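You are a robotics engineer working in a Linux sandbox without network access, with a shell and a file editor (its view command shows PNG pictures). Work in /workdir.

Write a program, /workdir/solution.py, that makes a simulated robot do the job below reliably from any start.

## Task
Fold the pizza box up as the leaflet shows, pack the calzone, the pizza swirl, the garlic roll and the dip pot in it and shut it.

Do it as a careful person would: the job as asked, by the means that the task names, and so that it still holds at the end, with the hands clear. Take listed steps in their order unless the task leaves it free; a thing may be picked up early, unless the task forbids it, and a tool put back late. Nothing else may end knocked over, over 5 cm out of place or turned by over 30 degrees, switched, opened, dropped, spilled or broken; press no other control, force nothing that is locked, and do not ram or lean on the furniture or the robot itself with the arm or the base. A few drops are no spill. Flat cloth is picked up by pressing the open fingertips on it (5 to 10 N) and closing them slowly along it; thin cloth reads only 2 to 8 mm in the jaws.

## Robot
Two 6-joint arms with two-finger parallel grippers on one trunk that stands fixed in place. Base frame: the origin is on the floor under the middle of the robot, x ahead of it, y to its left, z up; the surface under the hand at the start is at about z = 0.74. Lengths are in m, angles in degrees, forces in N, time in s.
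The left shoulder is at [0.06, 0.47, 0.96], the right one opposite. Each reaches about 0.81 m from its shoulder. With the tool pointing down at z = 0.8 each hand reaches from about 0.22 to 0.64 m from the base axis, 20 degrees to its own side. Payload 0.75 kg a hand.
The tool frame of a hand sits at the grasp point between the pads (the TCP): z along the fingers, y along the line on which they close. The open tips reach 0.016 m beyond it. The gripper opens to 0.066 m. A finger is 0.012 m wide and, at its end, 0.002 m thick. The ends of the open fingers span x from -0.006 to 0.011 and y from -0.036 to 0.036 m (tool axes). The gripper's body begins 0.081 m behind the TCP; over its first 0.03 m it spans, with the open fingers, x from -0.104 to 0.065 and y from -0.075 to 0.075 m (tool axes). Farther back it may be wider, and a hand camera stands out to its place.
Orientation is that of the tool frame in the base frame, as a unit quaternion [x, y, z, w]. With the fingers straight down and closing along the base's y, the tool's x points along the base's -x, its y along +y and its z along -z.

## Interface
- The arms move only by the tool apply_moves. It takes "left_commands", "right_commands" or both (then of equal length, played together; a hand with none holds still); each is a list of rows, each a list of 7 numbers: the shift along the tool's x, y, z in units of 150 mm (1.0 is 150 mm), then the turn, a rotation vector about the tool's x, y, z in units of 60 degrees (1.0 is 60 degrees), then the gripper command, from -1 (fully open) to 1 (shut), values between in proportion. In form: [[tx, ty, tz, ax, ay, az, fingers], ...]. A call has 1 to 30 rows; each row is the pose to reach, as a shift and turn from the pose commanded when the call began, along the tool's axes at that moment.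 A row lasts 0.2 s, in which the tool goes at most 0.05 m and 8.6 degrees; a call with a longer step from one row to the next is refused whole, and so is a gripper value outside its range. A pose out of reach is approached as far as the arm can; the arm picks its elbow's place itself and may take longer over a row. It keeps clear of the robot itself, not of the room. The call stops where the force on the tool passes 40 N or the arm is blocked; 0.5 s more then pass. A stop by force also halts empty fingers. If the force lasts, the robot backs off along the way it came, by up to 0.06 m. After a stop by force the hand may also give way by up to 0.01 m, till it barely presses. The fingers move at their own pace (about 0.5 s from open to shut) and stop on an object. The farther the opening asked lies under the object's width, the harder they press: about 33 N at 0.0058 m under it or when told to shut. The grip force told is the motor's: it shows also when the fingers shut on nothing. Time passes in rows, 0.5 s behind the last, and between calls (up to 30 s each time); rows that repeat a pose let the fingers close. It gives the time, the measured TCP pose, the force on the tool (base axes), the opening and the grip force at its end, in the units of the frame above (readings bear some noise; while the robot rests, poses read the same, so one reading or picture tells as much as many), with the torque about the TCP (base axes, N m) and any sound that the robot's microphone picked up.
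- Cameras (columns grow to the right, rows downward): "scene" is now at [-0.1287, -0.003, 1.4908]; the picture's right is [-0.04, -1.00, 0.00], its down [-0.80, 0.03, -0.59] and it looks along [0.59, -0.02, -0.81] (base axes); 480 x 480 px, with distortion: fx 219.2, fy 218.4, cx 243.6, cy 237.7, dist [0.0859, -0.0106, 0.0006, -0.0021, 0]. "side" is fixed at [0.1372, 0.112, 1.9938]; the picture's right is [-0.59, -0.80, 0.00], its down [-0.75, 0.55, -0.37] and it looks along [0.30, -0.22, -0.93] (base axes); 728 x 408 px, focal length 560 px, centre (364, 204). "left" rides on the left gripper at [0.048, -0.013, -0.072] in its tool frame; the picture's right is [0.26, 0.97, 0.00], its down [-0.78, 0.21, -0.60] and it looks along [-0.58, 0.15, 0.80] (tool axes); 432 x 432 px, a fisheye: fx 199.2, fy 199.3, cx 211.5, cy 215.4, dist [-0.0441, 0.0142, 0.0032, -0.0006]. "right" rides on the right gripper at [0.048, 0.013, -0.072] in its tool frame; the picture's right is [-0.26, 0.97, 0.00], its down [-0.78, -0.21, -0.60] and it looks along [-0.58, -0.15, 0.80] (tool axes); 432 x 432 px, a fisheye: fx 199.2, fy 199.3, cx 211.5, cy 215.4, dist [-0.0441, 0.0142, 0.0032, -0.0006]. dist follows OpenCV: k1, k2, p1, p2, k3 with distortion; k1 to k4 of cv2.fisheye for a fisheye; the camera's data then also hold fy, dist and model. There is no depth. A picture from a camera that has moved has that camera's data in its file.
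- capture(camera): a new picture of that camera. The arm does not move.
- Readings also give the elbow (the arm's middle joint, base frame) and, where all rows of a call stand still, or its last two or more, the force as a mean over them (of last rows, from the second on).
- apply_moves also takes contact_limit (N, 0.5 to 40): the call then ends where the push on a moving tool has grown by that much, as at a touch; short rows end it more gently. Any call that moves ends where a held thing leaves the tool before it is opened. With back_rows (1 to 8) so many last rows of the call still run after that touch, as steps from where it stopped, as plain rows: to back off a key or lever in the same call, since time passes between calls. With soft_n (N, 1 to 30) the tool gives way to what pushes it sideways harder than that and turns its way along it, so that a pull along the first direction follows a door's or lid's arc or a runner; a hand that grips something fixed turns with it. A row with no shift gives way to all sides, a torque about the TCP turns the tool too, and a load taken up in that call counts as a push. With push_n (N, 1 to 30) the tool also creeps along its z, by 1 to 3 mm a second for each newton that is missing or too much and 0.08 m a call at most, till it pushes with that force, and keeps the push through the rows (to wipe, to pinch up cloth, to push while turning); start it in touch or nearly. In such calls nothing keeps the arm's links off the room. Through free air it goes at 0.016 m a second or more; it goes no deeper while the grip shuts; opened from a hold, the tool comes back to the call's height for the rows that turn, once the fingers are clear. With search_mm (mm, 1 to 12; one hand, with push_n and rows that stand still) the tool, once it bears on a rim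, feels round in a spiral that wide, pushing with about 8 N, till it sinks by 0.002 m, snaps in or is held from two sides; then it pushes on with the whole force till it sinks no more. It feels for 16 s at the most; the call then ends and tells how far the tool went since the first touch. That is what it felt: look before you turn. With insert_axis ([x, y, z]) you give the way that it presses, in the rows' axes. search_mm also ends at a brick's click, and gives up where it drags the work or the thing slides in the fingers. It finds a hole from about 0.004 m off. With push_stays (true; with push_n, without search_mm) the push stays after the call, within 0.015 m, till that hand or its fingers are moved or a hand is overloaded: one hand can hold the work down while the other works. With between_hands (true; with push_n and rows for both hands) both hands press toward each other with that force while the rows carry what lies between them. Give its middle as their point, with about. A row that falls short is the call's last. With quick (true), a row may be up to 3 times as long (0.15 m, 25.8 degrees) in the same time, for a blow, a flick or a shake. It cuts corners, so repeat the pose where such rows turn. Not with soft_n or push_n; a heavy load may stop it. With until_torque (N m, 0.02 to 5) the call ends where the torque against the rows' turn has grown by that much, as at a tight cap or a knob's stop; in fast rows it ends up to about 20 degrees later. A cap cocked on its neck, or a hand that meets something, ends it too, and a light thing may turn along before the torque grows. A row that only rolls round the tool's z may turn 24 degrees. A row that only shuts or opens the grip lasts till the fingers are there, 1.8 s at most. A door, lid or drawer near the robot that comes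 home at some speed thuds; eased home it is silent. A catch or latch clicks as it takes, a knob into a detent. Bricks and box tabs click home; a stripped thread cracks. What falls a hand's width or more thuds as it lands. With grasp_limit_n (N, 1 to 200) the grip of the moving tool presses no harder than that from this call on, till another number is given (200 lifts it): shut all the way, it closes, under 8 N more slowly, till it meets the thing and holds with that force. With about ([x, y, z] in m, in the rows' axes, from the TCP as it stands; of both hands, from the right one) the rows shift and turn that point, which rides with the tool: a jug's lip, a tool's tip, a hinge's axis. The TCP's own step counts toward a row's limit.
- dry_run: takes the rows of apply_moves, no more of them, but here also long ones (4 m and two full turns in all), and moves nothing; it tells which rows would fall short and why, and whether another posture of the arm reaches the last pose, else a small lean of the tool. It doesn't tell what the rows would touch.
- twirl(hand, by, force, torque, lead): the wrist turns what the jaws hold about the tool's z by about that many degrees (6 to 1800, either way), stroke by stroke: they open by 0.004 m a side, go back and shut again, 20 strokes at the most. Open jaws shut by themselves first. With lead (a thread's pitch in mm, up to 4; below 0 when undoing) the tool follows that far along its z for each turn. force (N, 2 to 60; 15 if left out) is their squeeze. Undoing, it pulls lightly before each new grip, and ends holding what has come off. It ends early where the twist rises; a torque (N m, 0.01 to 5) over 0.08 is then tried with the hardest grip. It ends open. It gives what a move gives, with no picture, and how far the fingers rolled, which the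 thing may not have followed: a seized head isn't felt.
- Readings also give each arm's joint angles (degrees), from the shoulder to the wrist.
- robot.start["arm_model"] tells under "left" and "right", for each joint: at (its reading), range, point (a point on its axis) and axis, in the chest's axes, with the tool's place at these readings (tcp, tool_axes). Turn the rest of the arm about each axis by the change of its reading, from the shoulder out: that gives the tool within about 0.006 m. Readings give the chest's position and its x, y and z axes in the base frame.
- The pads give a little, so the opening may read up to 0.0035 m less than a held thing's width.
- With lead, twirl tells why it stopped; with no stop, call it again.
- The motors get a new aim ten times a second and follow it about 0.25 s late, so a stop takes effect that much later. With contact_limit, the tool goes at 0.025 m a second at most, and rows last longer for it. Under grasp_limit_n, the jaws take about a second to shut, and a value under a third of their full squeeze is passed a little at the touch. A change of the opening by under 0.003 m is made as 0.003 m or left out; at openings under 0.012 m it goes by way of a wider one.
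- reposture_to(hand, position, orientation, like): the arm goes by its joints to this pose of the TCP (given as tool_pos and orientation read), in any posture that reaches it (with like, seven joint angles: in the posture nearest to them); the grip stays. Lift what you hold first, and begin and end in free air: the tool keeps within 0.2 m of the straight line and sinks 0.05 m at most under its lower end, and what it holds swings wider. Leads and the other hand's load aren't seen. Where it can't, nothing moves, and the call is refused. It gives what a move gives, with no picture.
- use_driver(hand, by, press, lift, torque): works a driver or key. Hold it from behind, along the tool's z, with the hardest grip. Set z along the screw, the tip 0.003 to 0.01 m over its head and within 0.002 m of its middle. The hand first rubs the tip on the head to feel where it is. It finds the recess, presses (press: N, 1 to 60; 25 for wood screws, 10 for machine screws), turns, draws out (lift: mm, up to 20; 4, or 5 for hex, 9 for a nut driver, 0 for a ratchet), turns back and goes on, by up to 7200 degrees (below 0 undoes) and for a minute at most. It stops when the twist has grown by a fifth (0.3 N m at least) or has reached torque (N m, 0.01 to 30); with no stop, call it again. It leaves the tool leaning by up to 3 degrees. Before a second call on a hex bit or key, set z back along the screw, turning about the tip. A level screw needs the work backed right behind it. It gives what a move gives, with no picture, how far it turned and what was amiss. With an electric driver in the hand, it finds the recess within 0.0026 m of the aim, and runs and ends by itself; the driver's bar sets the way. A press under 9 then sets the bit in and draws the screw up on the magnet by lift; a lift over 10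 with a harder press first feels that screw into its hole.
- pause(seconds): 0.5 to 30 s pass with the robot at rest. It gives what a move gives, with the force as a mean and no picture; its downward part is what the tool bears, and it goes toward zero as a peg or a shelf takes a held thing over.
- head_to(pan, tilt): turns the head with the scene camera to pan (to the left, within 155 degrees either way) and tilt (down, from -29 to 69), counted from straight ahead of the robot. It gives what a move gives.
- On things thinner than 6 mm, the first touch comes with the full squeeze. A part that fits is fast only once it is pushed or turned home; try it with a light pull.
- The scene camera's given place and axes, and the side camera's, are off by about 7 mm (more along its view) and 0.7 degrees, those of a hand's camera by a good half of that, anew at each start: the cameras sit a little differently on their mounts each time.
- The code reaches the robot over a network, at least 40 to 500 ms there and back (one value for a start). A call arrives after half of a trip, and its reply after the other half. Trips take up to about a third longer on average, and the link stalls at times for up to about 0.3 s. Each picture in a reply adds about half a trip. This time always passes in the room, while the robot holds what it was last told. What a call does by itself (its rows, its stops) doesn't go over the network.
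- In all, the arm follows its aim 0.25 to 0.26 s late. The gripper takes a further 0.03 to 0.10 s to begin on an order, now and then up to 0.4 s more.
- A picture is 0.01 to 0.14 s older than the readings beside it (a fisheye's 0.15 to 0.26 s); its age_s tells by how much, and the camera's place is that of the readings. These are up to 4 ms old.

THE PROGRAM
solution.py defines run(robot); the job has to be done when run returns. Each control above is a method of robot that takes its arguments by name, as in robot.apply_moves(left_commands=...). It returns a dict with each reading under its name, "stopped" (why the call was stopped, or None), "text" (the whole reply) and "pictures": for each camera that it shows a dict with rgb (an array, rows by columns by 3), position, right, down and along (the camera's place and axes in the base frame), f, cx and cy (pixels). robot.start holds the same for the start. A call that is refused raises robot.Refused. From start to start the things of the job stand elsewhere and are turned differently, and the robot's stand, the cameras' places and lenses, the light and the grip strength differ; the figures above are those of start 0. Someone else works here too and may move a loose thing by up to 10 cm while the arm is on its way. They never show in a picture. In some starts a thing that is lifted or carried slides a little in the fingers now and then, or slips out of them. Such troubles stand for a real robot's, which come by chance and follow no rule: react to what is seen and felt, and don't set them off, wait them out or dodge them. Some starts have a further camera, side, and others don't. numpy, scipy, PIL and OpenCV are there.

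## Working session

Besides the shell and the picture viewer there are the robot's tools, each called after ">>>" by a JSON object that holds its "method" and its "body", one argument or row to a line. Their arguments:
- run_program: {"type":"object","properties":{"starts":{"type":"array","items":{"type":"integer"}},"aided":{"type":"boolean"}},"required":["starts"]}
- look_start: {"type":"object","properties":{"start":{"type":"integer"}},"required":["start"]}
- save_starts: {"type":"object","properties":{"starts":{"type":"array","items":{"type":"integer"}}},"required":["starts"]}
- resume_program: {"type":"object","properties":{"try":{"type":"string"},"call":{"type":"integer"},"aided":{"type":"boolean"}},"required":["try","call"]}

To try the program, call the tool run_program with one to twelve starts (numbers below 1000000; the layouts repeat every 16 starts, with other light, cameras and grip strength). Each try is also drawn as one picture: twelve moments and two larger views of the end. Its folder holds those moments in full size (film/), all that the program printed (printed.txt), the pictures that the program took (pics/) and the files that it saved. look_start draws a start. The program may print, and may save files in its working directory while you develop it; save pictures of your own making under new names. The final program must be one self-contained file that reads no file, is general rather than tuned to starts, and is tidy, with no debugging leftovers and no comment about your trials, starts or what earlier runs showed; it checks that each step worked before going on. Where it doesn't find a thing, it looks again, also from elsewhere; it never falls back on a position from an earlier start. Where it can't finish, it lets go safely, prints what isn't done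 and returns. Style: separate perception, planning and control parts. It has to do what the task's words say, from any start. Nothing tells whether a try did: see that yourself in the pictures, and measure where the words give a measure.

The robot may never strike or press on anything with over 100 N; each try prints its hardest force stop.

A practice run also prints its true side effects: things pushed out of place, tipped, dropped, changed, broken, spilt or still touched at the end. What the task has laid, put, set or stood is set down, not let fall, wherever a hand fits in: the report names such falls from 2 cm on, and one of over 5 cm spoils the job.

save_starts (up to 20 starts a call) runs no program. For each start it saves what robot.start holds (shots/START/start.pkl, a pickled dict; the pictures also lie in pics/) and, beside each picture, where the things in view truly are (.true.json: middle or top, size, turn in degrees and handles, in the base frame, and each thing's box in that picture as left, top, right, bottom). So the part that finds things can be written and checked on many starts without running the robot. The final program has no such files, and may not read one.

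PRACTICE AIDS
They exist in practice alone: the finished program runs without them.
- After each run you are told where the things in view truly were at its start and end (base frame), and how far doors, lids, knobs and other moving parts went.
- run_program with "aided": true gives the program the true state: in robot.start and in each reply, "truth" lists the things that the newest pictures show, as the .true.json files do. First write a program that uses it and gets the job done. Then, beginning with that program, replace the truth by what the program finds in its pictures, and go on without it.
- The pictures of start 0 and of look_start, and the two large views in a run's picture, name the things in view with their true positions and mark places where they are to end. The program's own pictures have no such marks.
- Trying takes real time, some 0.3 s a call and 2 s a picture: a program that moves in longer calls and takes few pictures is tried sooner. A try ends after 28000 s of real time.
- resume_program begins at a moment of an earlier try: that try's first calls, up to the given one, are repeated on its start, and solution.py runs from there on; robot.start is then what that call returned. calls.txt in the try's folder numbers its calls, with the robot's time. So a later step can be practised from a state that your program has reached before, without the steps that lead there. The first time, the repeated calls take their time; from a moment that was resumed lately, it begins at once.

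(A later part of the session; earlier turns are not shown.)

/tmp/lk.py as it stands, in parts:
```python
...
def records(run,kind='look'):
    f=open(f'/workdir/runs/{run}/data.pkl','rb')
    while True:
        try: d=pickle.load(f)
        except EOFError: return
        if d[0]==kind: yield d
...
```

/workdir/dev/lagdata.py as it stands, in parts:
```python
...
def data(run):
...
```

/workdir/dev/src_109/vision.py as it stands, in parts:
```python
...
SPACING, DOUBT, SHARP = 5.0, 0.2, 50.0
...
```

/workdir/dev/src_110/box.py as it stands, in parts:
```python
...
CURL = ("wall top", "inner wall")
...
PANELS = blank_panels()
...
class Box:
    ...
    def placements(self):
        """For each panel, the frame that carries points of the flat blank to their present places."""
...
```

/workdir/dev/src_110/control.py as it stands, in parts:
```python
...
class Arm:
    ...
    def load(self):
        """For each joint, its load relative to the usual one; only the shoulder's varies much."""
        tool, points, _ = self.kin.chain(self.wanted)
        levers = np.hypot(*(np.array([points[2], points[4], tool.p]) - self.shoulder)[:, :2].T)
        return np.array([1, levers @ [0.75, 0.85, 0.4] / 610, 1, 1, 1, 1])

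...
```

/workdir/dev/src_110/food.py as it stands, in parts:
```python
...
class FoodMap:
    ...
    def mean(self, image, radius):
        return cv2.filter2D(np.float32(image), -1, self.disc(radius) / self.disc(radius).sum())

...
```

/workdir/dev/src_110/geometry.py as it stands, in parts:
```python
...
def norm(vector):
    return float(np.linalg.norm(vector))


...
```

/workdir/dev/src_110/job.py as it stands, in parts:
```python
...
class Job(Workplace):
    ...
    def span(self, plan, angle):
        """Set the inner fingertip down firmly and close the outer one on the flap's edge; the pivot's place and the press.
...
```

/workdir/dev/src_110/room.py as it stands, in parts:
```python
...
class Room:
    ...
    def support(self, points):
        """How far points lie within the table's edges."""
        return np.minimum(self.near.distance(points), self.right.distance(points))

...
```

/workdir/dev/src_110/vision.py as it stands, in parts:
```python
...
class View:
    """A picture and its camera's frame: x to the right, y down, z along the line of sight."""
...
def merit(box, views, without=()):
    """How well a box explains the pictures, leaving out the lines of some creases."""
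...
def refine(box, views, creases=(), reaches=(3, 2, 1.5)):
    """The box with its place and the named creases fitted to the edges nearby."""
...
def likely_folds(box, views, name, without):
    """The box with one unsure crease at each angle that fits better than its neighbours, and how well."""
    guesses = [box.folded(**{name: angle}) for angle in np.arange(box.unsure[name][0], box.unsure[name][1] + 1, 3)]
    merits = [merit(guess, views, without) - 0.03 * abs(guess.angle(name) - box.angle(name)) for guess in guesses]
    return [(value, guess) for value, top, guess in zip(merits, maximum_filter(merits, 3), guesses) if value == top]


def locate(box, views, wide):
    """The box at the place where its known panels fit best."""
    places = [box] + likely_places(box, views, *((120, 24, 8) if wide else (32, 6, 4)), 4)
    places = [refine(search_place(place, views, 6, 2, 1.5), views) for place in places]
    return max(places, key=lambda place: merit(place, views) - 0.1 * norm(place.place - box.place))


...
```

```bash
cd /workdir; cat src/plans.py | sed -n 1,330p
```

```text
from food import *

# ---------------------------------------------------------------------------
# Planning: the tool's poses in each manoeuvre
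# ---------------------------------------------------------------------------

OPEN = 66.0
DOWN = np.diag([-1.0, 1.0, -1.0])
CREASE_MOMENT = 140.0
FINGER = ((2, 16), (10, -10), (18, -35), (25, -48), (32, -60))
HAND = np.array([(x, y, z) for x in (-28, 28) for y in (-75, 75) for z in (-81, -125)]
                + [(-104, y, z) for y in (-22, 22) for z in (-81, -125)]
                + [(65, y, z) for y in (-20, 20) for z in (-60, -100)]
                + [(x, y, -225) for x in (-40, 40) for y in (-40, 40)], float)


def fingertip(side=0, width=0.0):
    """The end of a finger's inner face in the tool frame; side 0 is between the two."""
    return np.array([2.5, side * width / 2, 16.0])


@dataclass
class Aim:
    """A tool frame, a jaw opening, and the wrench to exert there (about the TCP, N and N m)."""

    frame: Frame
    width: float
    wrench: np.ndarray = field(default_factory=lambda: np.zeros(6))

    @staticmethod
    def tip_at(point, R, width, side=0, force=(0, 0, 0)):
        return Aim(Frame(R, point - R @ fingertip(side, width)), width).pushing(force, point)

    def pushing(self, force, point=None):
        lever = self.frame.R @ fingertip() if point is None else point - self.frame.p
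        return replace(self, wrench=self.wrench + np.r_[force, np.cross(lever / 1000, force)])

    def twisting(self, torque):
        return replace(self, wrench=self.wrench + np.r_[0, 0, 0, self.frame.R[:, 2] * torque])

    def shifted(self, shift):
        return Aim(self.frame.shifted(shift), self.width)

    def backed(self, distance):
        return self.shifted(-distance * self.frame.R[:, 2])

    def opened(self, width):
        return Aim(self.frame, width)

    def hull(self):
        fingers = [(2.5, side * (self.width / 2 + out), z) for side in (-1, 1) for out, z in FINGER]
        return self.frame(np.r_[fingers, HAND])

    def way_to(self, other, step, swing):
        shift, vector = other.frame.p - self.frame.p, turn_vector(other.frame.R @ self.frame.R.T)
        count = max(1, math.ceil(norm(shift) / step), math.ceil(norm(vector) / swing))
        return [Aim(Frame(turn(vector * s) @ self.frame.R, self.frame.p + shift * s),
                    self.width + (other.width - self.width) * s,
                    self.wrench + (other.wrench - self.wrench) * s)
                for s in np.arange(1, count + 1) / count]


def pointing(z, y):
    """Tool axes with the fingers along z, closing along y."""
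    z = unit(z)
    y = unit(y - z * (y @ z))
    return np.c_[np.cross(y, z), y, z]


def leaning(box, tilt, roll=0.0):
    """The tool leaning towards the box's front; unrolled, it closes across the box with its camera below."""
    return box.frame.R @ turn(-X * tilt) @ pointing(-Z, X) @ turn(Z * roll)


class Manoeuvre:
    """The poses of one piece of work on a box; `option` is one of the ways in which it can be done.

    The wrist has to stay bent by `BEND`, since the force readings are wild where it is straight.
    """

    OPTIONS, BEND = (0,), 7

    def __init__(self, box, option, name=None):
        self.box, self.option, self.name = box, option, name

    def poses(self):
        """The aims that the left and the right arm pass through."""
        return [], []

    def footing(self):
        """Points that need the table under them."""
        return []

    def states(self):
        """The shapes that the box takes on the table."""
        return [self.box]


class Slide(Manoeuvre):
    """Both open fingertips of the right hand on the base, to drag the blank."""

    def aim(self):
        return Aim.tip_at(self.box.frame([0, -10, CARD]), leaning(self.box, 0, 180), OPEN)

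    def hover(self):
        return self.aim().shifted(Z * 100)

    def poses(self):
        return [], [self.aim()]


class Straddle(Manoeuvre):
    """The right hand astride a crease, slanted along it: the inner finger on the parent panel's side."""

    OPTIONS = (0, 10, -10, 20, -20)

    def __init__(self, box, option, name, along=0.0):
        super().__init__(box, option, name)
        self.crease, self.length = box.crease(name) @ Frame(p=Y * along), PANELS[name].length
        self.outer = 1 if name.startswith("near") else -1

    def orientation(self, lean):
        return self.crease.R @ turn(-Y * lean) @ turn(-X * self.option) @ pointing(-Z, self.outer * X)

    def standing(self, inside, lean, width, height=0.0, force=np.zeros(3), share=0.0):
        """The inner fingertip on the parent panel; the outer one bears a share of the force."""
        point = self.crease([-inside, 0, CARD / 2 + height])
        aim = Aim.tip_at(point, self.orientation(lean), width, -self.outer, force * (1 - share))
        return aim.pushing(force * share, aim.frame(fingertip(self.outer, width)))

    def on_flap(self, angle, radius, lean, width, side, press=0.0):
        """One fingertip on its face of the flap (side 1 is the outer one)."""
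        point = self.crease(turn(-Y * angle) @ [radius, 0, -side * CARD / 2])
        return Aim.tip_at(point, self.orientation(lean), width, side * self.outer, -Z * press)

    def gripping(self, angle, depth, lean=None, press=0.0):
        """The flap between the jaws; where the tool leans less than the flap, the jaws part just enough."""
        lean = angle - 90 if lean is None else lean
        gap = (depth + 5) * sin(angle - 90 - lean)
        aim = self.on_flap(angle, self.length - depth, lean, CARD + gap, 1, press)
        return aim if gap > 1 else replace(aim, width=0)

    def hover(self):
        return self.standing(18, 0, OPEN, 116)

    def poses(self):
        return [], [self.gripping(90, 20).opened(26)]


class Handle(Straddle):
    """The grip that steadies the box while its front is folded: on the near side, leaning away from the left hand."""

    OPTIONS = (20,)

    def __init__(self, box, option=20, name="near side"):
        super().__init__(box, option, name, 58)

    def held(self, lift=0.0):
        return self.gripping(90, 20).shifted(Z * lift)


class Lever(Straddle):
    """Levering a raised flap farther up, with this grip, press on the pivot and push along the panel."""

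    BEND = 15
    LEANS = (0, 2.5, 5, 8, 11, 14, 18, 22, 26, 30)
    GRIP, PRESS, PUSH = 9.0, 20.0, 4.0

    def reach(self, angle):
        """How far the flap's edge lies beyond the crease."""
        return self.length * cos(angle) + CARD / 2 * sin(angle)

    def poses(self):
        return [], [self.hover(), *[self.standing(18, lean, OPEN - lean / 2) for lean in (0, 14, 22, 30)]]

    def footing(self):
        return [self.crease([-18, 0, 0]), self.crease([self.length + 2, 0, 0])]


class Prise(Lever):
    """Levering a flat flap off the table, which needs a firm hand that is square to the crease."""

    OPTIONS = (0,)
    LEANS = (-1, 0.5, 2, 3.5, 5, 7, 9) + Lever.LEANS[4:]
    GRIP, PRESS, PUSH = 19.0, 32.0, 7.0

    def poses(self):
        return [], super().poses()[1][:-1]


class Overfold(Straddle):
    """Folding a flap far enough past upright for it to spring back to upright."""

    DEPTH, GOAL = 14.0, 146.0

    def way(self):
        return [self.gripping(angle, self.DEPTH, min(angle - 90, 50), 15 * ((angle - 85) / (self.GOAL - 85)) ** 2)
                for angle in np.linspace(90, self.GOAL, 12)]

    def poses(self):
        return [], [self.hover(), self.gripping(80, self.DEPTH)] + self.way()[1::2]

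    def footing(self):
        return [self.crease([10, 0, 0])]


class Ear(Manoeuvre):
    """The upright right hand on both faces of an ear, while the left one holds the blank down."""

    def __init__(self, box, option, name):
        super().__init__(box, option, name)
        crease = box.crease(name)
        self.up = np.sign(crease.R[2, 1])
        self.hinge, self.out = crease([0, self.up * 8.5, 0]), unit(crease.R[:, 0] * [1, 1, 0])
        self.goal = 163.0 if "front" in name else 175.0
        self.anchor = box.frame([-72 if name == "far front ear" else 72, 185, CARD])

    def aim(self, angle, width, roll=0.0, press=0.0):
        along = turn(-Z * self.up * angle) @ self.out
        R = turn(-Z * self.up * roll) @ pointing(-Z, np.cross(along, Z))
        return Aim.tip_at(self.hinge + along * (PANELS[self.name].length - 17), R, width, force=-Z * press)

    def hold(self):
        return Aim.tip_at(self.anchor, leaning(self.box, 28), 0)

    def poses(self):
        way = [self.aim(angle, 0) for angle in (-40, 0, 45, 90, 135, self.goal)]
        return [self.hold()], [self.aim(-40, 24).shifted(Z * 20)] + way

    def footing(self):
        return [self.anchor]


class Scoop(Manoeuvre):
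    """The lower finger of the open left hand lifts the front, while the right hand tips the box to let it under."""

    ACROSS, LIFT = -57.0, 62.0

    def finger(self, point, tilt):
        R = leaning(self.box, tilt, -90)
        return Aim.tip_at(point, R, OPEN, int(np.sign(R[:, 1] @ self.box.frame.R[:, 1])))

    def under(self, along, height):
        return self.finger(self.box.frame([self.ACROSS, along, height]), 42)

    def behind(self, wall, tilt=42):
        return self.finger(self.box.folded(front_wall=wall).placements()["front wall"]([self.ACROSS, 132.5, 0]), tilt)

    def extent(self):
        """How far the front reaches out."""
        at, back = self.box.placements(), self.box.frame.inverse()
        return max(back(at[name]([0, end, 0]))[1] for name, end in (("wall top", 148), ("inner wall", 201)))

    def way(self):
        """In front of the edge, under it, and on up towards the front wall."""
        edge = self.extent()
        return [self.under(edge + 21, 18), self.under(edge - 27, 16), self.under(edge - 41, min(34, edge - 128))]

    def hover(self):
        return self.under(190, 110)

    def poses(self):
        left = [self.hover(), *self.way(), self.behind(45), self.behind(90)]
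        return left, [Handle(self.box).held(lift).opened(26) for lift in (0, self.LIFT)]

    def footing(self):
        return [Handle(self.box).crease([4, 0, 0])]


class RollOver(Scoop):
    """One left fingertip behind the front wall and the other behind the inner wall, rolling both over the ears."""

    KEYS = [(45, 14, 30, 50, 0), (60, 14, 32, 52, 20), (75, 14, 32, 52, 50), (90, 16, 32, 50, 55), (90, 45, 32, 50, 58),
            (90, 70, 32, 42, 56), (90, 90, 33, 25), (90, 105, 34, 10), (90, 120, 35, 0), (90, 140, 37, 0)]
    AGAIN = [(90, 70, 20, 42), (90, 100, 14, 35), (90, 125, 12, 30), (90, 150, 12, 25)]

    def aim(self, wall, top, radius, tilt, width=None, share=1.0):
        """Without a given width, the jaws open just so far that the outer finger backs the front wall."""
        first = min(max(top / 2, top - 10), 90)
        at = self.box.folded(front_wall=wall, wall_top=first, inner_wall=top - first).placements()
        inner, hinge = at["inner wall"]([self.ACROSS, 151.3 + radius, 0]), at["front wall"]([self.ACROSS, 96.5, 0])
        R = leaning(self.box, tilt, -90)
        side = -int(np.sign(R[:, 1] @ self.box.frame.R[:, 1]))
        across, normal = -side * R[:, 1], at["front wall"].R[:, 2]
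        push = at["inner wall"].R[:, 2] * CREASE_MOMENT / (radius + 3) * share
        if width is not None:
            return Aim.tip_at(inner, R, width, side, push)
        width = (hinge - inner) @ normal / (across @ normal)
        lever = norm(inner + across * width - hinge) if tilt > 91 - wall else 46
        lack = CREASE_MOMENT * share - np.cross(inner - hinge, push) @ self.box.frame.R[:, 0]
        return Aim.tip_at(inner, R, width, side, push).pushing(normal * max(lack, 0) / lever,
                                                               hinge + at["front wall"].R[:, 1] * lever)

    def entry(self):
        """The shut fingers in front of the inner wall's free edge, and then under it."""
        first, edge = self.aim(*self.KEYS[0]), self.box.placements()["inner wall"]([self.ACROSS, 201, 0])
        return [Aim.tip_at(edge + self.box.frame.R @ [0, ahead, -17], first.frame.R, 0) for ahead in (20, -8)]

    def hover(self):
        return self.under(150, 125)

    def poses(self):
        entry = RollOver(self.box.folded(front_wall=45, curl=0), 0).entry()
        left = [*entry, *[self.aim(*key) for key in self.KEYS[::2]], Seat(self.box, 0).around(10)]
        return left, [Handle(self.box).held().opened(26)]

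    def states(self):
        return [self.box.folded(front_wall=min(self.box.angles["front wall"], 45))]


class Seat(Manoeuvre):
    """Squeezing the rolled wall until its tabs find their slots, and pressing them in from above."""

    def around(self, width):
        R = leaning(self.box, 0, -90)
        side = int(np.sign(R[:, 1] @ self.box.frame.R[:, 1]))
        return Aim.tip_at(self.box.frame([Scoop.ACROSS, 99, 9]), R, width, side)

    def on_top(self):
        """The shut right fingers on the wall's far end, leaning away from the left hand."""
        return Aim.tip_at(self.box.frame([72, 94, 54]), leaning(self.box, -40, 180), 0)

    def hover(self):
        return self.on_top().shifted(self.box.frame.R @ [0, -90, 70])


class LidLift(Manoeuvre):
    """The right hand on the flap, creasing the back wall and the lid, while the left one holds the base.

    The keys are angles of the back wall, the lid and the flap, and the seconds for which they are held.
```

```bash
cd /workdir; cat src/plans.py | sed -n 330,650p
```

```text
    The keys are angles of the back wall, the lid and the flap, and the seconds for which they are held.
    """

    DEPTH = 18.0
    KEYS = [(0, 0, 70, 0), (30, 8, 50, 0), (60, 8, 25, 0), (91, 8, 5, 0), (91, 38, -15, 10),
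            (88, 22, -40, 0), (60, 16, -35, 0), (44, 15, -5, 0)]

    def aim(self, wall, lid, flap):
        return Straddle(self.box.folded(back_wall=wall, lid=lid), 0, "flap").gripping(flap, self.DEPTH)

    def start(self):
        """The angles at which the flap is taken: it is pinched more upright than it stands where the table is near."""
        angles, raised = self.box.angles, self.box.raised()
        return angles["back wall"], angles["lid"], max(angles["flap"], max(75 - raised, 45) - raised), 0

    def hover(self):
        """Upright over the lid's end."""
        flat = Straddle(self.box.folded(back_wall=0, lid=0), 0, "flap")
        return flat.standing(70, 0, OPEN, 110).shifted(self.box.crease("flap").p - flat.crease.p)

    def hold(self):
        return Aim.tip_at(self.box.frame([-30, 20, CARD]), leaning(self.box, 38, -90), 0)

    def poses(self):
        return [self.hold()], [self.aim(*key[:3]) for key in self.KEYS]

    def states(self):
        return [self.box.folded(back_wall=wall, lid=lid) for wall, lid, _, _ in self.KEYS[:2]]


class FlapFold(LidLift):
    """Creasing the flap of the raised lid."""

    KEYS = [(40, 14, 10, 0), (45, 12, 60, 0), (35, 5, 129, 10), (44, 15, 76, 0)]

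    def states(self):
        return [self.box]


class Wing(FlapFold):
    """The right hand on both faces of a wing, from the raised lid's end.

    As the wing nears the lid, the hand slants away from the flap and draws the lid up against the wing's push.
    """

    OPTIONS, GOAL = (0, 180), 154.0

    def aim(self, angle, width):
        drawn = {name: np.interp(angle, [90, 140], [self.box.angles[name], goal])
                 for name, goal in (("back wall", 42), ("lid", 26))}
        box, slant = self.box.folded(**drawn), np.interp(angle, [60, 135], [0, 30])
        crease, end = box.crease(self.name), -box.placements()["lid"].R[:, 1]
        out = crease.R @ turn(-Y * angle) @ X
        R = pointing(-end * cos(slant) - out * sin(slant), np.cross(end, out)) @ turn(Z * self.option)
        return Aim.tip_at(crease.p + end * 39 + out * 26, R, width)

    def hover(self):
        return self.aim(self.box.angles[self.name], OPEN).backed(80)

    def poses(self):
        way = [self.aim(angle, 0) for angle in np.linspace(15, self.GOAL, 10)]
        return [self.hold()], [self.aim(0, OPEN).backed(80), self.aim(0, 50), *way]


class Closing(Manoeuvre):
    """The right hand pushes the lid over and then backs the box; the left one tucks the flap in."""

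    TUCK = [(70, 80), (71, 92), (72, 102), (73, 112), (77, 112), (80, 110)]

    def hold(self):
        return Aim.tip_at(self.box.frame([-35, 93, 51.5]), leaning(self.box, 38, -90), 0)

    def hover(self):
        return self.hold().backed(90)

    def on_lid(self, wall, lid):
        point = self.box.folded(back_wall=wall, lid=lid).placements()["lid"]([20, -239, 0])
        return Aim.tip_at(point, self.box.frame.R @ turn(X * np.interp(wall, [40, 90], [65, 55])) @ DOWN, 0)

    def backstop(self, gap, rise=0.0):
        return Aim.tip_at(self.box.frame([-15, -98 - gap, 40 + rise]), self.box.frame.R @ turn(X * 50) @ DOWN, 0)

    def corner(self, lid, flap, tilt=None, width=None):
        """One left fingertip on the lid and the other on the flap, or else with the given tilt and opening."""
        at = self.box.folded(back_wall=90, lid=lid, flap=flap).placements()
        upper = at["lid"]([-15, -295, 0])
        if tilt is None:
            span = (at["flap"]([-15, -350, 0]) - upper) @ self.box.frame.R
            tilt, width = atan2(-span[2], span[1]), norm(span)
        R = leaning(self.box, tilt, -90)
        return Aim.tip_at(upper, R, width, int(np.sign(-R[:, 1] @ self.box.frame.R[:, 1])))

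    def poses(self):
        left = [self.hold(), self.corner(69, 74, 8, 62).shifted(Z * 40), self.corner(73, 112), self.corner(90, 90, 8, 62)]
        pushes = [self.on_lid(*key) for key in ((42, 14), (65, 14), (90, 14), (90, 68))]
        return left, pushes + [self.backstop(1), self.backstop(30, 40)]


def holding(tilt, bank=0.0):
    """The tool's frame from the foot of a piece of food, heading along x, with the fingertips just off the ground."""
    R = turn(X * bank) @ turn(-Y * tilt) @ DOWN
    lowest = min((R @ [x, y, 16])[2] for x in (-6, 11) for y in (-30, 30))
    return Frame(R, -(R @ [2.5, 0, 8]) * [1, 1, 0] + Z * (0.5 - lowest))


class Packing(Manoeuvre):
    """The left hand setting the food down; each slot has its place in the box, the tool's heading and its tilt."""

    SLOTS = {"calzone": (-38, 24, 0, 20), "pizza swirl": (35, 36, 10, 20),
             "garlic roll": (35, -30, 15, 31), "dip pot": (-32, -50, 15, 31)}

    def slot(self, food):
        across, along, heading, _ = self.SLOTS[food]
        return self.box.frame @ Frame(turn(Z * (heading - 90)), [across, along, CARD])

    def aim(self, food, hold):
        """A hand that leans far is righted a little, to keep its camera above the other pieces."""
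        excess = max(0, atan2(hold.R[0, 2], -hold.R[2, 2]) - 35)
        return Aim(self.slot(food) @ Frame(turn(Y * excess), Z * (1 + 20 * sin(excess))) @ hold, 0)

    def hover(self):
        return Aim.tip_at(self.box.frame([0, 70, 130]), leaning(self.box, 10), OPEN)

    def poses(self):
        aims = [self.aim(food, holding(slot[3])).opened(56) for food, slot in self.SLOTS.items()]
        return aims + [aim.shifted(Z * 70) for aim in aims], []


def toppling(box, place):
    """The shut left fingers behind a piece of food that stands on edge, and beyond it; in the box they keep off the walls."""
    ends = box.frame.inverse()(place([[-32, 0, 32], [22, 0, 32]]))
    if np.abs(ends.mean(0)[:2]).max() < 95:
        ends[:, :2] = ends[:, :2].clip(-76, 76)
    return [Aim.tip_at(box.frame(end), leaning(box, 15), 0) for end in ends]


@dataclass
class Picking:
    """The left hand round a piece of food, leaning as it will in the box."""

    place: Frame
    hold: Frame
    margin: float = 0.0

    def aim(self):
        return Aim(self.place @ self.hold, OPEN)

    def hover(self):
        return self.aim().backed(70).shifted(Z * 20)


# ---------------------------------------------------------------------------
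# Planning: where on the table a manoeuvre is done
# ---------------------------------------------------------------------------


class Planner:
    """Rates places for the box, given as rows of x, y and yaw, by the least margin in millimetres that they leave."""

    AMPLE = 25.0

    def __init__(self, room, shoulders):
        self.room, self.shoulders = room, shoulders

    @staticmethod
    def carried(points, places, anchored=True):
        """Points of a box at the origin, for the box at each place."""
        points, angle = np.reshape(points, (-1, 3)), np.radians(places[:, 2:])
        x = np.cos(angle) * points[:, 0] - np.sin(angle) * points[:, 1] + places[:, :1] * anchored
        y = np.sin(angle) * points[:, 0] + np.cos(angle) * points[:, 1] + places[:, 1:2] * anchored
        return np.stack([x, y, np.broadcast_to(points[:, 2], x.shape)], -1)

    @staticmethod
    def reach(shoulder, wrists, fingers, jaws, least=Manoeuvre.BEND):
        """The margin to the stretched and the folded arm and to the wrist's limits; `jaws` is None if they may flip."""
        def dot(a, b):
            return (a * b).sum(-1)

        def angle(a, b, axis):
            return np.abs(np.degrees(np.arctan2(dot(np.cross(a, b), axis), dot(a, b))))

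        away = wrists - shoulder
        level, distance = np.hypot(away[..., 0], away[..., 1]), np.linalg.norm(away, axis=-1)
        slope = link_slopes(away)[1]
        forearm = away * [1, 1, 0] * (np.cos(slope) / level)[..., None] + Z * np.sin(slope)[..., None]
        bend, pitch = np.degrees(np.arccos(np.clip(dot(forearm, fingers), -1, 1))), np.cross(forearm, fingers)
        margins = [585 - distance, distance - 230, 3 * (bend - least), 3 * (126 - bend),
                   150 - angle(np.cross(Z, away), pitch, forearm)]
        return np.minimum.reduce(margins + ([] if jaws is None else [2 * (170 - angle(pitch, jaws, fingers))]))

    def clearance(self, points):
        """The margin to the room; a lack of it weighs much more than one of reach."""
        clearance = self.room.clearance(points)
        return 5 + np.minimum(clearance, 5 * clearance)

    def parts(self, manoeuvre, places):
        corners = [frame(np.c_[PANELS[name].outline, np.zeros(len(PANELS[name].outline))])
                   for box in manoeuvre.states() for name, frame in box.placements().items()]
        footing = manoeuvre.footing() + [manoeuvre.box.frame([x, y, 0]) for x in (-70, 70) for y in (-140, 70)]
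        parts = [self.clearance(self.carried(np.vstack(corners), places)),
                 self.room.support(self.carried(footing, places)) + 10]
        for shoulder, aims in zip(self.shoulders, manoeuvre.poses()):
            if aims:
                parts.append(self.clearance(self.carried([aim.hull() for aim in aims], places)))
                fingers, jaws = (self.carried([aim.frame.R[:, i] for aim in aims], places, False) for i in (2, 1))
                wrists = self.carried([aim.backed(WRIST).frame.p for aim in aims], places)
                jaws = None if isinstance(manoeuvre, Ear) else jaws
                parts.append(self.reach(shoulder, wrists, fingers, jaws, manoeuvre.BEND))
        return np.array([part.min(1) for part in parts])

    def margins(self, kind, name, box, places):
        """For each option of a kind of manoeuvre, the margin at each place."""
        origin = replace(box, frame=Frame(p=Z * TABLE))
        return np.array([self.parts(kind(origin, option, name), places).min(0) for option in kind.OPTIONS])

    def rate(self, work, box, places):
        return np.min([self.margins(kind, name, box, places).max(0) for kind, name in work], 0)

    def manoeuvre(self, kind, name, box, goal=None):
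        """The manoeuvre for the box, with the first option that leaves ample margin here and at a goal, or the best one."""
        margins = self.margins(kind, name, box, np.array([box.place, (goal or box).place])).min(1)
        return kind(box, kind.OPTIONS[np.minimum(margins, self.AMPLE).argmax()], name)

    def best_place(self, work, box, may_turn=True):
        """The box at the best place for a list of manoeuvres, and the margin there."""
        yaws = range(-36, 37, 6) if may_turn else [box.yaw]
        places = np.stack(np.meshgrid(range(240, 501, 20), range(-380, -39, 20), yaws), -1).reshape(-1, 3)
        for steps in (np.array([7, 7, 2 * may_turn]), None):
            margins = self.rate(work, box, places)
            merit = np.minimum(margins, 1.8 * self.AMPLE) - np.linalg.norm((places - box.place) * [1, 1, 3], axis=1) / 25
            best = merit.argmax()
            if steps is not None:
                places = places[best] + steps * np.stack(np.meshgrid(*[np.arange(-2, 3)] * 3), -1).reshape(-1, 3)
        return box.at(places[best]), margins[best]

    @staticmethod
    def above(points, things, radius):
        """How far points stay beside or above upright cylinders with these tops."""
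        apart = points[..., None, :] - things
        return np.maximum(np.hypot(apart[..., 0], apart[..., 1]) - radius, apart[..., 2]).min(-1)

    def headroom(self, aims, box):
        """For each aim, how far the hand stays from the room and above the box."""
        hulls, rim = np.array([aim.hull() for aim in aims]), placed(box, Edges.PANEL[::3], Edges.POINT[::3])
        return np.minimum(self.above(hulls, rim, 35), self.room.clearance(hulls)).min(-1)

    def picking(self, food, places, box):
        """The way to take a piece of food that is in reach and clear of the platform, the box and the other pieces."""
        place, shoulder, least = places[food], self.shoulders[0], Packing.SLOTS[food][3]
        heading = atan2(*(place.p - shoulder)[1::-1])
        if food == "calzone":
            heading += (place.yaw - heading + 90) % 180 - 90
        rim = placed(box, Edges.PANEL[::3], Edges.POINT[::3])
        others = np.array([Z * -1e3] + [other.p + Z * 24 for name, other in places.items() if name != food])

        def plan(swing, tilt, bank):
            picking = Picking(Frame(turn(Z * (heading + swing)), place.p), holding(tilt, bank))
            aims = picking.aim(), picking.hover()
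            hull, axes = aims[0].hull(), np.array([aim.frame.R for aim in aims])
            reach = self.reach(shoulder, np.array([aim.backed(WRIST).frame.p for aim in aims]), axes[..., 2], axes[..., 1])
            margins = [reach, self.room.surroundings(hull) + 5, self.above(hull, others, 25), self.above(hull, rim, 8), [10]]
            awkward = 0.05 * abs(swing) + 0.1 * (tilt - least) - 0.25 * bank
            return replace(picking, margin=np.concatenate(margins).min() - awkward)

        swings = (0, -10, 10) if food == "calzone" else range(-60, 61, 15)
        options = product(swings, range(least, 48, 3), (0, -6, -12, -18))
        return max((plan(*option) for option in options), key=lambda picking: picking.margin)


def overviews(arm, box, name):
    """Aims high above a crease, from which the hand's camera looks both ways along it."""
    crease = box.crease(name)
    away = (crease([25, 0, 0]) - arm.shoulder) * [1, 1, 0]
    point = (arm.shoulder + away * min(1, 540 / norm(away))) * [1, 1, 0] + Z * (TABLE + 190)
    found = []
    for heading in (90, 270):
        for offset in (0, 20, -20):
            aim = Aim(Frame(turn(Z * (crease.yaw + heading + offset)) @ DOWN, point), OPEN)
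            q = arm.posture(aim.frame)
            if q is not None and abs(q[5]) < 170:
                found.append((-abs(q[5] - arm.wanted[5]), aim))
                break
    return [aim for _, aim in sorted(found, key=lambda item: item[0])]


def lookout(arm, point):
    """An aim from which the hand's camera looks down on a point, or as near to that as the arm reaches."""
    away = (point - arm.shoulder) * [1, 1, 0]
    over = (arm.shoulder + unit(away) * np.clip(norm(away) - 10, 260, 545)) * [1, 1, 0] + Z * (TABLE + 155)
    return Aim(Frame(turn(Z * atan2(away[1], away[0])) @ DOWN, over), OPEN)


def calibration_poses(arm, blank, room, count=10):
    """Tool frames from which a hand's camera sees the blank, in postures as unlike each other as can be."""
    random, found = np.random.default_rng(1), []
    along, lean = ((-220, 60), (-30, 30)) if arm.name == "right" else ((-40, 100), (-50, 5))
    for _ in range(20000):
        target = blank.frame([random.uniform(-30, 30), random.uniform(*along), 0])
        R = turn(X * random.uniform(*lean)) @ turn(Y * random.uniform(-30, 25)) @ turn(Z * random.uniform(-150, 150)) @ DOWN
        sight = R @ arm.seat.R[:, 2]
        aim = Aim(Frame(R, target + sight / sight[2] * random.uniform(200, 260) - R @ arm.seat.p), OPEN)
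        if (sight[2] < -0.6 and aim.hull()[:, 2].min() > TABLE + 105 and room.clearance(aim.hull()).min() > 60
                and 270 < norm(aim.backed(WRIST).frame.p - arm.shoulder) < 560):
            q = arm.posture(aim.frame)
            if q is not None and 18 < q[4] < 115 and abs(q[3]) < 90 and abs(q[5]) < 160:
                found.append((q, aim))
        if len(found) == 120:
            break
    if len(found) < count:
        raise Failure(f"the {arm.name} hand cannot look at the blank")
    postures, chosen = np.array([q for q, _ in found]) / [15, 15, 20, 25, 20, 60], [0]
    while len(chosen) < count:
        chosen.append(int(np.linalg.norm(postures[:, None] - postures[chosen], axis=2).min(1).argmax()))
    return [found[i][1] for i in sorted(chosen, key=lambda i: postures[i, 5])]
```

```bash
cd /workdir; cat src/control.py; cat /tmp/t13.py; echo ------; cat /tmp/fits.py; echo -----; cat /tmp/sel.py; echo ----; cat /tmp/lk.py
```

```text
from plans import *

# ---------------------------------------------------------------------------
# Control: the arms
# ---------------------------------------------------------------------------

JOINT_STIFFNESS = np.array([58, 345, 295, 13, 48, 36.0])
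JOINT_FRICTION = np.array([0.25, 0.15, 0.37, 0.3, 0.22, 0.3])
JOINT_SAG = np.array([0, -0.8, -0.55, 0, 0, 0])


class Arm:
    """One arm, in true coordinates.

    `zero` holds the calibrated errors of the joint readings. Commands lead the wanted joint angles
    by the friction lag of each joint and by the give that the wanted wrench causes.
    """

    def __init__(self, robot, name):
        self.robot, self.name, self.reply = robot, name, robot.start
        chest = Frame(np.array(robot.start["chest axes"]).T, 1000 * np.array(robot.start["chest position"]))
        self.kin = Kinematics(robot.start["arm_model"][name], Frame(p=chest.p))
        self.shoulder = self.kin.points[1]
        self.zero, self.mount = np.zeros(6), Frame()
        self.seat = self.reading.inverse() @ stated_frame(robot.start["pictures"][name])
        self.sag = JOINT_SAG
        self.engaged, self.adrift, self.clicks = False, True, 0
        self.restart(self.width)

    def restart(self, width, commanded=None):
        """Go on from the measured pose, which after a stop is also the commanded one."""
        self.commanded = commanded or self.reading
        self.wanted = self.joints
        self.lead = np.zeros(6)
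        self.aim = Aim(self.frame, width)

    def calibrate(self, zero, mount):
        self.zero, self.mount = zero, mount
        self.aim = replace(self.aim, frame=self.kin.forward(self.wanted + zero))

    def call(self, control, **arguments):
        self.reply = getattr(self.robot, control)(**arguments)
        self.clicks += str(self.reply.get("heard")).count("click")

    def sensed(self, key):
        return self.reply[f"{self.name}_{key}"]

    @property
    def reading(self):
        return Frame(Rotation.from_quat(self.sensed("orientation")).as_matrix(),
                     1000 * np.array(self.sensed("tool_pos")))

    @property
    def joints(self):
        return self.kin.inverse(self.reading, np.array(self.sensed("joint angles"))[Kinematics.JOINTS])[0]

    @property
    def frame(self):
        return self.kin.forward(self.joints + self.zero)

    @property
    def width(self):
        return 1000 * self.sensed("grip_width")

    @property
    def force(self):
        return np.array(self.reply.get(f"{self.name}_mean force", self.sensed("ft_force")))

    def contact_force(self):
        """The force on the tool after a move, less what the friction of shoulder and elbow adds to the reading."""
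        falling, rising = self.lag
        shoulder, elbow = ((2 * self.lead - falling - rising) / (rising - falling))[1:3].clip(-1, 1)
        return self.force - 6 * shoulder * Z - 6.5 * elbow * unit((self.aim.frame.p - self.shoulder) * [1, 1, 0])

    @property
    def load(self):
        """For each joint, its load relative to the usual one; only the shoulder's varies much."""
        tool, points, _ = self.kin.chain(self.wanted)
        levers = np.hypot(*(np.array([points[2], points[4], tool.p]) - self.shoulder)[:, :2].T)
        return np.array([1, levers @ [0.75, 0.85, 0.4] / 610, 1, 1, 1, 1])

    @property
    def lag(self):
        """How far each joint stays behind its command when falling and when rising."""
        load = self.load
        return self.sag * load + np.outer([-1, 1], JOINT_FRICTION + [0, 0.48 * load[1], 0, 0, 0, 0])

    def turnover(self, change):
        """By how much the lead changes with a change of the wanted joint angles."""
        return np.clip(np.abs(change) / 0.15, 0, 1) * (np.where(change < 0, *self.lag) - self.lead)

    def surge(self, frame):
        """The downward push that the lead adds on the way to a nearby frame, where the shoulder turns round."""
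        change = self.kin.inverse(frame, self.wanted + self.zero)[0] - self.zero - self.wanted
        return max(0, 1000 * JOINT_STIFFNESS[1] * np.radians(self.turnover(change)[1]) / norm((frame.p - self.shoulder)[:2]))

    def tip(self, side=0):
        return self.frame(fingertip(side, self.width))

    def solve(self, path, q=None):
        """The aims and joint readings along a path, closer where a joint turns fast; None if the arm cannot follow."""
        q = (self.wanted if q is None else q) + self.zero
        aims, angles, ahead = [replace(self.aim, frame=self.kin.forward(q))], [], path[::-1]
        while ahead:
            following, reached = self.kin.inverse(ahead[-1].frame, q)
            if reached and np.abs(following - q).max() < 20:
                q = following
                aims.append(ahead.pop())
                angles.append(q - self.zero)
                continue
            between = aims[-1].way_to(ahead[-1], 0.5, 0.15)
            if len(between) < 2:
                return None
            ahead.append(between[len(between) // 2 - 1])
        return aims[1:], angles

    def posture(self, frame):
        """The joint readings for a tool frame with the elbow up and the wrist bent down, or None."""
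        away = frame(-WRIST * Z) - self.shoulder
        upper, forearm = np.degrees(link_slopes(away))
        q = np.array([atan2(away[1], away[0]) * self.kin.axes[0][2], 78.8 - upper, 11.2 + upper - forearm, 0, 0, 0])
        pitch = np.cross(self.kin.forward(q).R[:, 2], frame.R[:, 2])
        for joint, column, wanted in ((3, 1, pitch), (4, 2, frame.R[:, 2]), (5, 1, frame.R[:, 1])):
            tool, _, axes = self.kin.chain(q)
            q[joint] = atan2(np.cross(tool.R[:, column], wanted) @ axes[joint], tool.R[:, column] @ wanted)
        q, reached = self.kin.inverse(frame, q)
        return q - self.zero if reached else None

    def flight(self, aim, start):
        """The aims and joint readings on a way joint by joint, no lower or farther ahead than its ends; or None."""
        goal, first = self.posture(aim.frame), self.kin.forward(start + self.zero)
        if goal is None:
            return None
        shares = np.linspace(0, 1, 2 + int(max(np.abs(goal - start).max() / 7, norm(aim.frame.p - first.p) / 40)))[1:]
        angles = [start + (goal - start) * s for s in shares]
        for i, q in enumerate(angles):
            frame = self.kin.forward(q + self.zero)
            shift = (X * min(0, max(aim.frame.p[0], first.p[0]) + 20 - frame.p[0])
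                     + Z * max(0, min(aim.frame.p[2], first.p[2]) - frame.p[2]))
            if norm(shift) > 5:
                angles[i] = self.kin.inverse(frame.shifted(shift), q + self.zero)[0] - self.zero
        return [Aim(self.kin.forward(q + self.zero), aim.width) for q in angles], angles

    def fly(self, aim):
        flight = self.flight(aim, self.wanted)
        if flight is None:
            raise Failure(f"the {self.name} arm cannot reach {np.round(aim.frame.p)}")
        self.play(*flight, 0)

    def move(self, *aims, step=25, swing=6, hold=1, **options):
        """Go through the aims on straight lines."""
        path = []
        for aim in aims:
            path += (path[-1] if path else self.aim).way_to(aim, step, swing)
        way = self.solve(path)
        if way is None:
            raise Failure(f"the {self.name} arm cannot reach {np.round(aims[-1].frame.p)}")
        self.play(*way, hold, **options)

    def reach(self, *aims, **options):
        """Move to a point in free air and get there exactly."""
        self.move(*aims, **options)
        self.learn()
        self.settle()

    def grip(self, width, rows=4, **options):
        self.move(replace(self.aim, width=width), hold=rows, **options)

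    def wait(self, seconds):
        self.call("pause", seconds=seconds)

    def play(self, path, angles, hold, **options):
        rows, self.travel = [], np.zeros(6)
        for aim, q in zip(path, angles):
            change, self.wanted = q - self.wanted, q
            self.travel = np.where(change * self.travel < 0, 0, self.travel) + change
            self.lead = self.lead + self.turnover(change)
            rows.append(self.row(aim))
        self.aim = path[-1]
        self.send(rows + rows[-1:] * hold, **options)

    def row(self, aim):
        give = np.degrees(self.kin.jacobian(self.wanted + self.zero)[1].T @ aim.wrench / JOINT_STIFFNESS)
        return Aim(self.kin.forward(self.wanted + self.lead + give), aim.width)

    def send(self, rows, **options):
        """Play commands. A stop for a thing that left the fingers is passed over: holds are checked by the opening."""
        stops = 0
        while rows:
            steps = []
            for row in rows:
                steps += (steps[-1] if steps else Aim(self.commanded, row.width)).way_to(row, 48, 8.3)
            batch, rows, back = steps[:30], steps[30:], self.commanded.inverse()
            commands = [[*(back @ row.frame).p / 150, *turn_vector((back @ row.frame).R) / 60,
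                         float(np.clip(1 - 2 * row.width / OPEN, -1, 1))] for row in batch]
            self.call("apply_moves", **{f"{self.name}_commands": commands}, **options)
            self.commanded, stop = batch[-1].frame, self.reply["stopped"] or ""
            slip = re.search(r"row (\d+).*held thing left", stop)
            short = self.short_row()
            self.adrift |= bool(stop or short)
            if slip and stops < 4:
                self.commanded, rows, stops = self.reading, batch[min(int(slip[1]), len(batch)) - 1:] + rows, stops + 1
            elif stop:
                self.restart(batch[-1].width)
                raise Failure(f"the {self.name} arm {stop}")
            elif short:
                self.commanded = batch[min(short, len(batch)) - 1].frame
                if norm(self.commanded.p - (batch + rows)[-1].frame.p) > 8:
                    self.restart(batch[-1].width, self.commanded)
                    raise Failure(f"the {self.name} arm fell short")
                return

    def short_row(self):
        """The number of the row that fell short in the last call, or None."""
        found = re.search(r"as far as the arm can: row (\d+)", self.reply["text"])
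        return found and int(found[1])

    def surprise(self):
        """How much farther each joint has stayed behind its command than it should in free air."""
        return self.lead + self.wanted - self.joints - np.where(self.travel < 0, *self.lag)

    def realign(self):
        """In free air, make the robot's commanded pose the one kept here, if a stop or the readings put that in doubt."""
        astray = np.abs(self.surprise() + self.sag - JOINT_SAG)[np.abs(self.travel) > 0.3].max(initial=0) > 1.6
        if self.adrift or astray:
            with suppress(self.robot.Refused):
                self.call("reposture_to", hand=self.name, position=list(self.commanded.p / 1000),
                          orientation=list(Rotation.from_matrix(self.commanded.R).as_quat()),
                          like=list(self.sensed("joint angles")))
                self.adrift, self.travel = False, np.zeros(6)
                self.sag = JOINT_SAG if astray else self.sag

    def learn(self):
        """Learn the joints' sag from a move through free air."""
        surprise = self.surprise()
        self.sag = self.sag + 0.4 * surprise / self.load * ((np.abs(self.travel) > 0.3) & (np.abs(surprise) < 2))
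        self.travel = np.zeros(6)

    def settle(self, tries=2, tolerance=0.8):
        """Nudge the joints that fell short."""
        for _ in range(tries):
            error = self.aim.frame.inverse() @ self.frame
            if self.short_row() or norm(error.p) < tolerance and norm(turn_vector(error.R)) < 0.4:
                break
            short = self.wanted - self.joints
            lead = self.lead + short
            lead = np.where(short > 0, np.maximum(lead, self.lag[1]), np.minimum(lead, self.lag[0]))
            self.lead = self.lead + np.clip(np.abs(short) / 0.15, 0, 1) * (lead - self.lead)
            self.send([self.row(self.aim)] * 2)

    def rest(self):
        """Take the lead out of the command, so that the arm does not creep on while it stands."""
        self.lead = self.lag.mean(0)
        self.send([self.row(self.aim)])

    def shoot(self):
        """A picture from the hand's camera, taken at rest."""
        self.wait(0.5)
        picture = self.robot.capture(camera=self.name)["pictures"][self.name]
        return Shot(picture, self.kin, self.kin.inverse(stated_frame(picture) @ self.seat.inverse(), self.joints)[0], self.seat)

    def view(self):
        shot = self.shoot()
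        return View(shot.picture, shot.frame(self.zero, self.mount))
exec(open('/tmp/lk.py').read())
for d in records('110_start190'):
    if 1060<d[1]<1078:
        V=[View(*v) for v in d[2]]; t=d[4]; print(d[1],'prior',show(d[3]),d[3].unsure,'true',show(t),support(t,V)); r=refine(t,V,['lid','flap','back wall']); print(show(r),merit(r,V),support(r,V))
        c=track(d[3],V,False,0); print(show(c),merit(c,V),support(c,V))
        sheet([draw(V[0],[c],2,False).crop((100,50,760,600)),draw(V[0],[r],2,False).crop((100,50,760,600))])
------
exec(open('/tmp/lk.py').read())
import glob,os,vision
from multiprocessing import Pool
def fits_of(box,views):
    wide=False
    believed = [locate(replace(box, unsure={}), views, wide)] if "lid" in box.unsure else []
    guesses = [locate(box, views, wide)] + [box.at(guess.place) for guess in believed]
    without = [part for name, span in box.unsure.items() if span[0] <= SHARP for part in (CURL if name == "curl" else [name])]
    for name in sorted(box.unsure, key=lambda name: list(PANELS).index(CURL[0] if name == "curl" else name)):
        folds = [fold for guess in guesses for fold in likely_folds(guess, views, name, without)]
        guesses = [guess for _, guess in sorted(folds, key=lambda fold: -fold[0])[:4]]
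    fits = [refine(guess, views, list(box.unsure), (2, 1.5)) for guess in guesses + believed]
    return [(f,merit(f,views,without),*support(f,views)) for f in fits]
def work(run):
    out=[]
    for d in records(run):
        if {'lid','curl'}&set(d[3].unsure):
            V=[View(*v) for v in d[2]]; out.append((run,d[1],d[3],d[4],fits_of(d[3],V)))
    return out
if __name__=='__main__':
    runs=[os.path.basename(os.path.dirname(f)) for p in sys.argv[1:] for f in sorted(glob.glob(f'/workdir/runs/{p}_*/data.pkl'))]
    with Pool(2) as P: R=sum(P.map(work,runs,1),[])
    pickle.dump(R,open('/tmp/fits.pkl','wb')); print(len(R))
-----
exec(open('/tmp/lk.py').read())
R=pickle.load(open('/tmp/fits.pkl','rb'))
def err(f,t,u):
    names=[n for k in u for n in (CURL if k=='curl' else [k])]
    at,bt=f.placements(),t.placements()
    return max(norm(at[n]([*np.mean(PANELS[n].outline,0),0])-bt[n]([*np.mean(PANELS[n].outline,0),0])) for n in names+['base'])
for lam in (0,0.2,0.3,0.4,0.6,1):
    E=[]
    for run,c,b,t,F in R:
        f=max(F,key=lambda f:f[1]-lam*f[2]*(1-f[3])); E.append(err(f[0],t,b.unsure))
    E=np.array(E); print(lam,'%.2f'%E.mean(),(E>10).sum(),(E>15).sum(),(E>25).sum(),[(R[i][0][-3:],R[i][1],int(E[i])) for i in np.flatnonzero(E>18)])
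E=np.array([min(err(f[0],t,b.unsure) for f in F) for run,c,b,t,F in R]); print('oracle',E.mean(),(E>15).sum())
----
import sys,pickle; sys.path.insert(0,'/workdir/src')
from devjob import *
from PIL import Image, ImageDraw
def records(run,kind='look'):
    f=open(f'/workdir/runs/{run}/data.pkl','rb')
    while True:
        try: d=pickle.load(f)
        except EOFError: return
        if d[0]==kind: yield d
def draw(v,boxes,zoom=3,crop=True):
    im=Image.fromarray(np.uint8(v.rgb)).resize((v.rgb.shape[1]*zoom,v.rgb.shape[0]*zoom),Image.BICUBIC); d=ImageDraw.Draw(im); P=[]
    for b,c in zip(boxes,('red','blue','green')):
        e=Edges(b,v); px=v.project(e.points(b)); P.append(px)
        for x,y in (px+.5)*zoom: d.ellipse([x-1,y-1,x+1,y+1],fill=c)
    if crop and P:
        P=np.vstack(P); lo=(P.min(0)-12).clip(0)*zoom; hi=np.minimum(P.max(0)+12,v.rgb.shape[1::-1])*zoom; im=im.crop([*lo.astype(int),*hi.astype(int)])
    return im
def sheet(ims,path='/tmp/o.png',cols=3):
    w=max(i.width for i in ims); h=max(i.height for i in ims); o=Image.new('RGB',(w*min(cols,len(ims)),h*((len(ims)+cols-1)//cols)))
    for k,i in enumerate(ims): o.paste(i,(w*(k%cols),h*(k//cols)))
    o.save(path)
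def show(b): return f"{b.place.round(1)} BW {b.angles['back wall']:.0f} LID {b.angles['lid']:.0f} FL {b.angles['flap']:.0f}"
```

```bash
cd /workdir; cat > /tmp/fits2.py <<'E'
exec(open('/tmp/lk.py').read())
import glob,os,vision
from multiprocessing import Pool
def work(run):
    out=[]
    for d in records(run):
        box=d[3]
        if 'lid' in box.unsure:
            views=[View(*v) for v in d[2]]
            wide=False
            believed = [locate(replace(box, unsure={}), views, wide)]
            guesses = [locate(box, views, wide)] + [box.at(guess.place) for guess in believed]
            without = [part for name, span in box.unsure.items() if span[0] <= SHARP for part in (CURL if name == "curl" else [name])]
            def chain(guesses):
                for name in sorted(box.unsure, key=lambda name: list(PANELS).index(CURL[0] if name == "curl" else name)):
                    folds = [fold for guess in guesses for fold in likely_folds(guess, views, name, without)]
                    guesses = [guess for _, guess in sorted(folds, key=lambda fold: -fold[0])[:4]]
                return guesses
            A=[refine(g, views, list(box.unsure), (2, 1.5)) for g in chain(guesses)+believed]
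            B=[refine(replace(box,unsure={}), views, list(box.unsure), (3, 2, 1.5))]
            C=[refine(g, views, list(box.unsure), (3, 2, 1.5)) for g in believed]
            r=lambda F:[(f,merit(f,views,without),*support(f,views)) for f in F]
            out.append((run,d[1],box,d[4],r(A),r(B),r(C)))
    return out
if __name__=='__main__':
    runs=[os.path.basename(os.path.dirname(f)) for p in sys.argv[1:] for f in sorted(glob.glob(f'/workdir/runs/{p}_*/data.pkl'))]
    with Pool(2) as P: R=sum(P.map(work,runs,1),[])
    pickle.dump(R,open('/tmp/fits2.pkl','wb')); print(len(R))
E
time timeout 560 python /tmp/fits2.py 110
cat > /tmp/sel2.py <<'E'
exec(open('/tmp/lk.py').read())
R=pickle.load(open('/tmp/fits2.pkl','rb'))
def err(f,t,u):
    names=[n for k in u for n in (CURL if k=='curl' else [k])]
    at,bt=f.placements(),t.placements()
    return max(norm(at[n]([*np.mean(PANELS[n].outline,0),0])-bt[n]([*np.mean(PANELS[n].outline,0),0])) for n in names+['base'])
for lab,pick in (('A',lambda a,b,c:a),('AB',lambda a,b,c:a+b),('AC',lambda a,b,c:a+c),('A-C',lambda a,b,c:a[:-1]+c),('ABC',lambda a,b,c:a+b+c)):
    E=[];S=[]
    for run,c,b,t,A,B,C in R:
        f=max(pick(A,B,C),key=lambda f:f[1]-0.35*f[2]*(1-f[3])); E.append(err(f[0],t,b.unsure)); S.append(f[3])
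    E=np.array(E);S=np.array(S); print(lab,'%.2f'%E.mean(),(E>10).sum(),(E>15).sum(),(E>25).sum(),(S<.62).sum(),[(R[i][0][-3:],R[i][1],int(E[i])) for i in np.flatnonzero((E>15)|(S<.62))])
E
python /tmp/sel2.py
```

```text
79
A 7.58 12 4 2 1 [('176', 1063, 16), ('182', 1130, 24), ('183', 977, 26), ('190', 1071, 7), ('190', 1079, 85)]
AB 7.49 11 4 2 1 [('176', 1063, 16), ('182', 1130, 24), ('183', 977, 26), ('190', 1071, 7), ('190', 1079, 85)]
AC 7.54 12 4 2 0 [('176', 1063, 16), ('182', 1130, 24), ('183', 977, 26), ('190', 1079, 85)]
A-C 7.54 12 4 2 0 [('176', 1063, 15), ('182', 1130, 24), ('183', 977, 26), ('190', 1079, 85)]
ABC 7.45 11 4 2 0 [('176', 1063, 16), ('182', 1130, 24), ('183', 977, 26), ('190', 1079, 85)]
real	1m41.438s
user	2m42.810s
sys	0m1.160s
```

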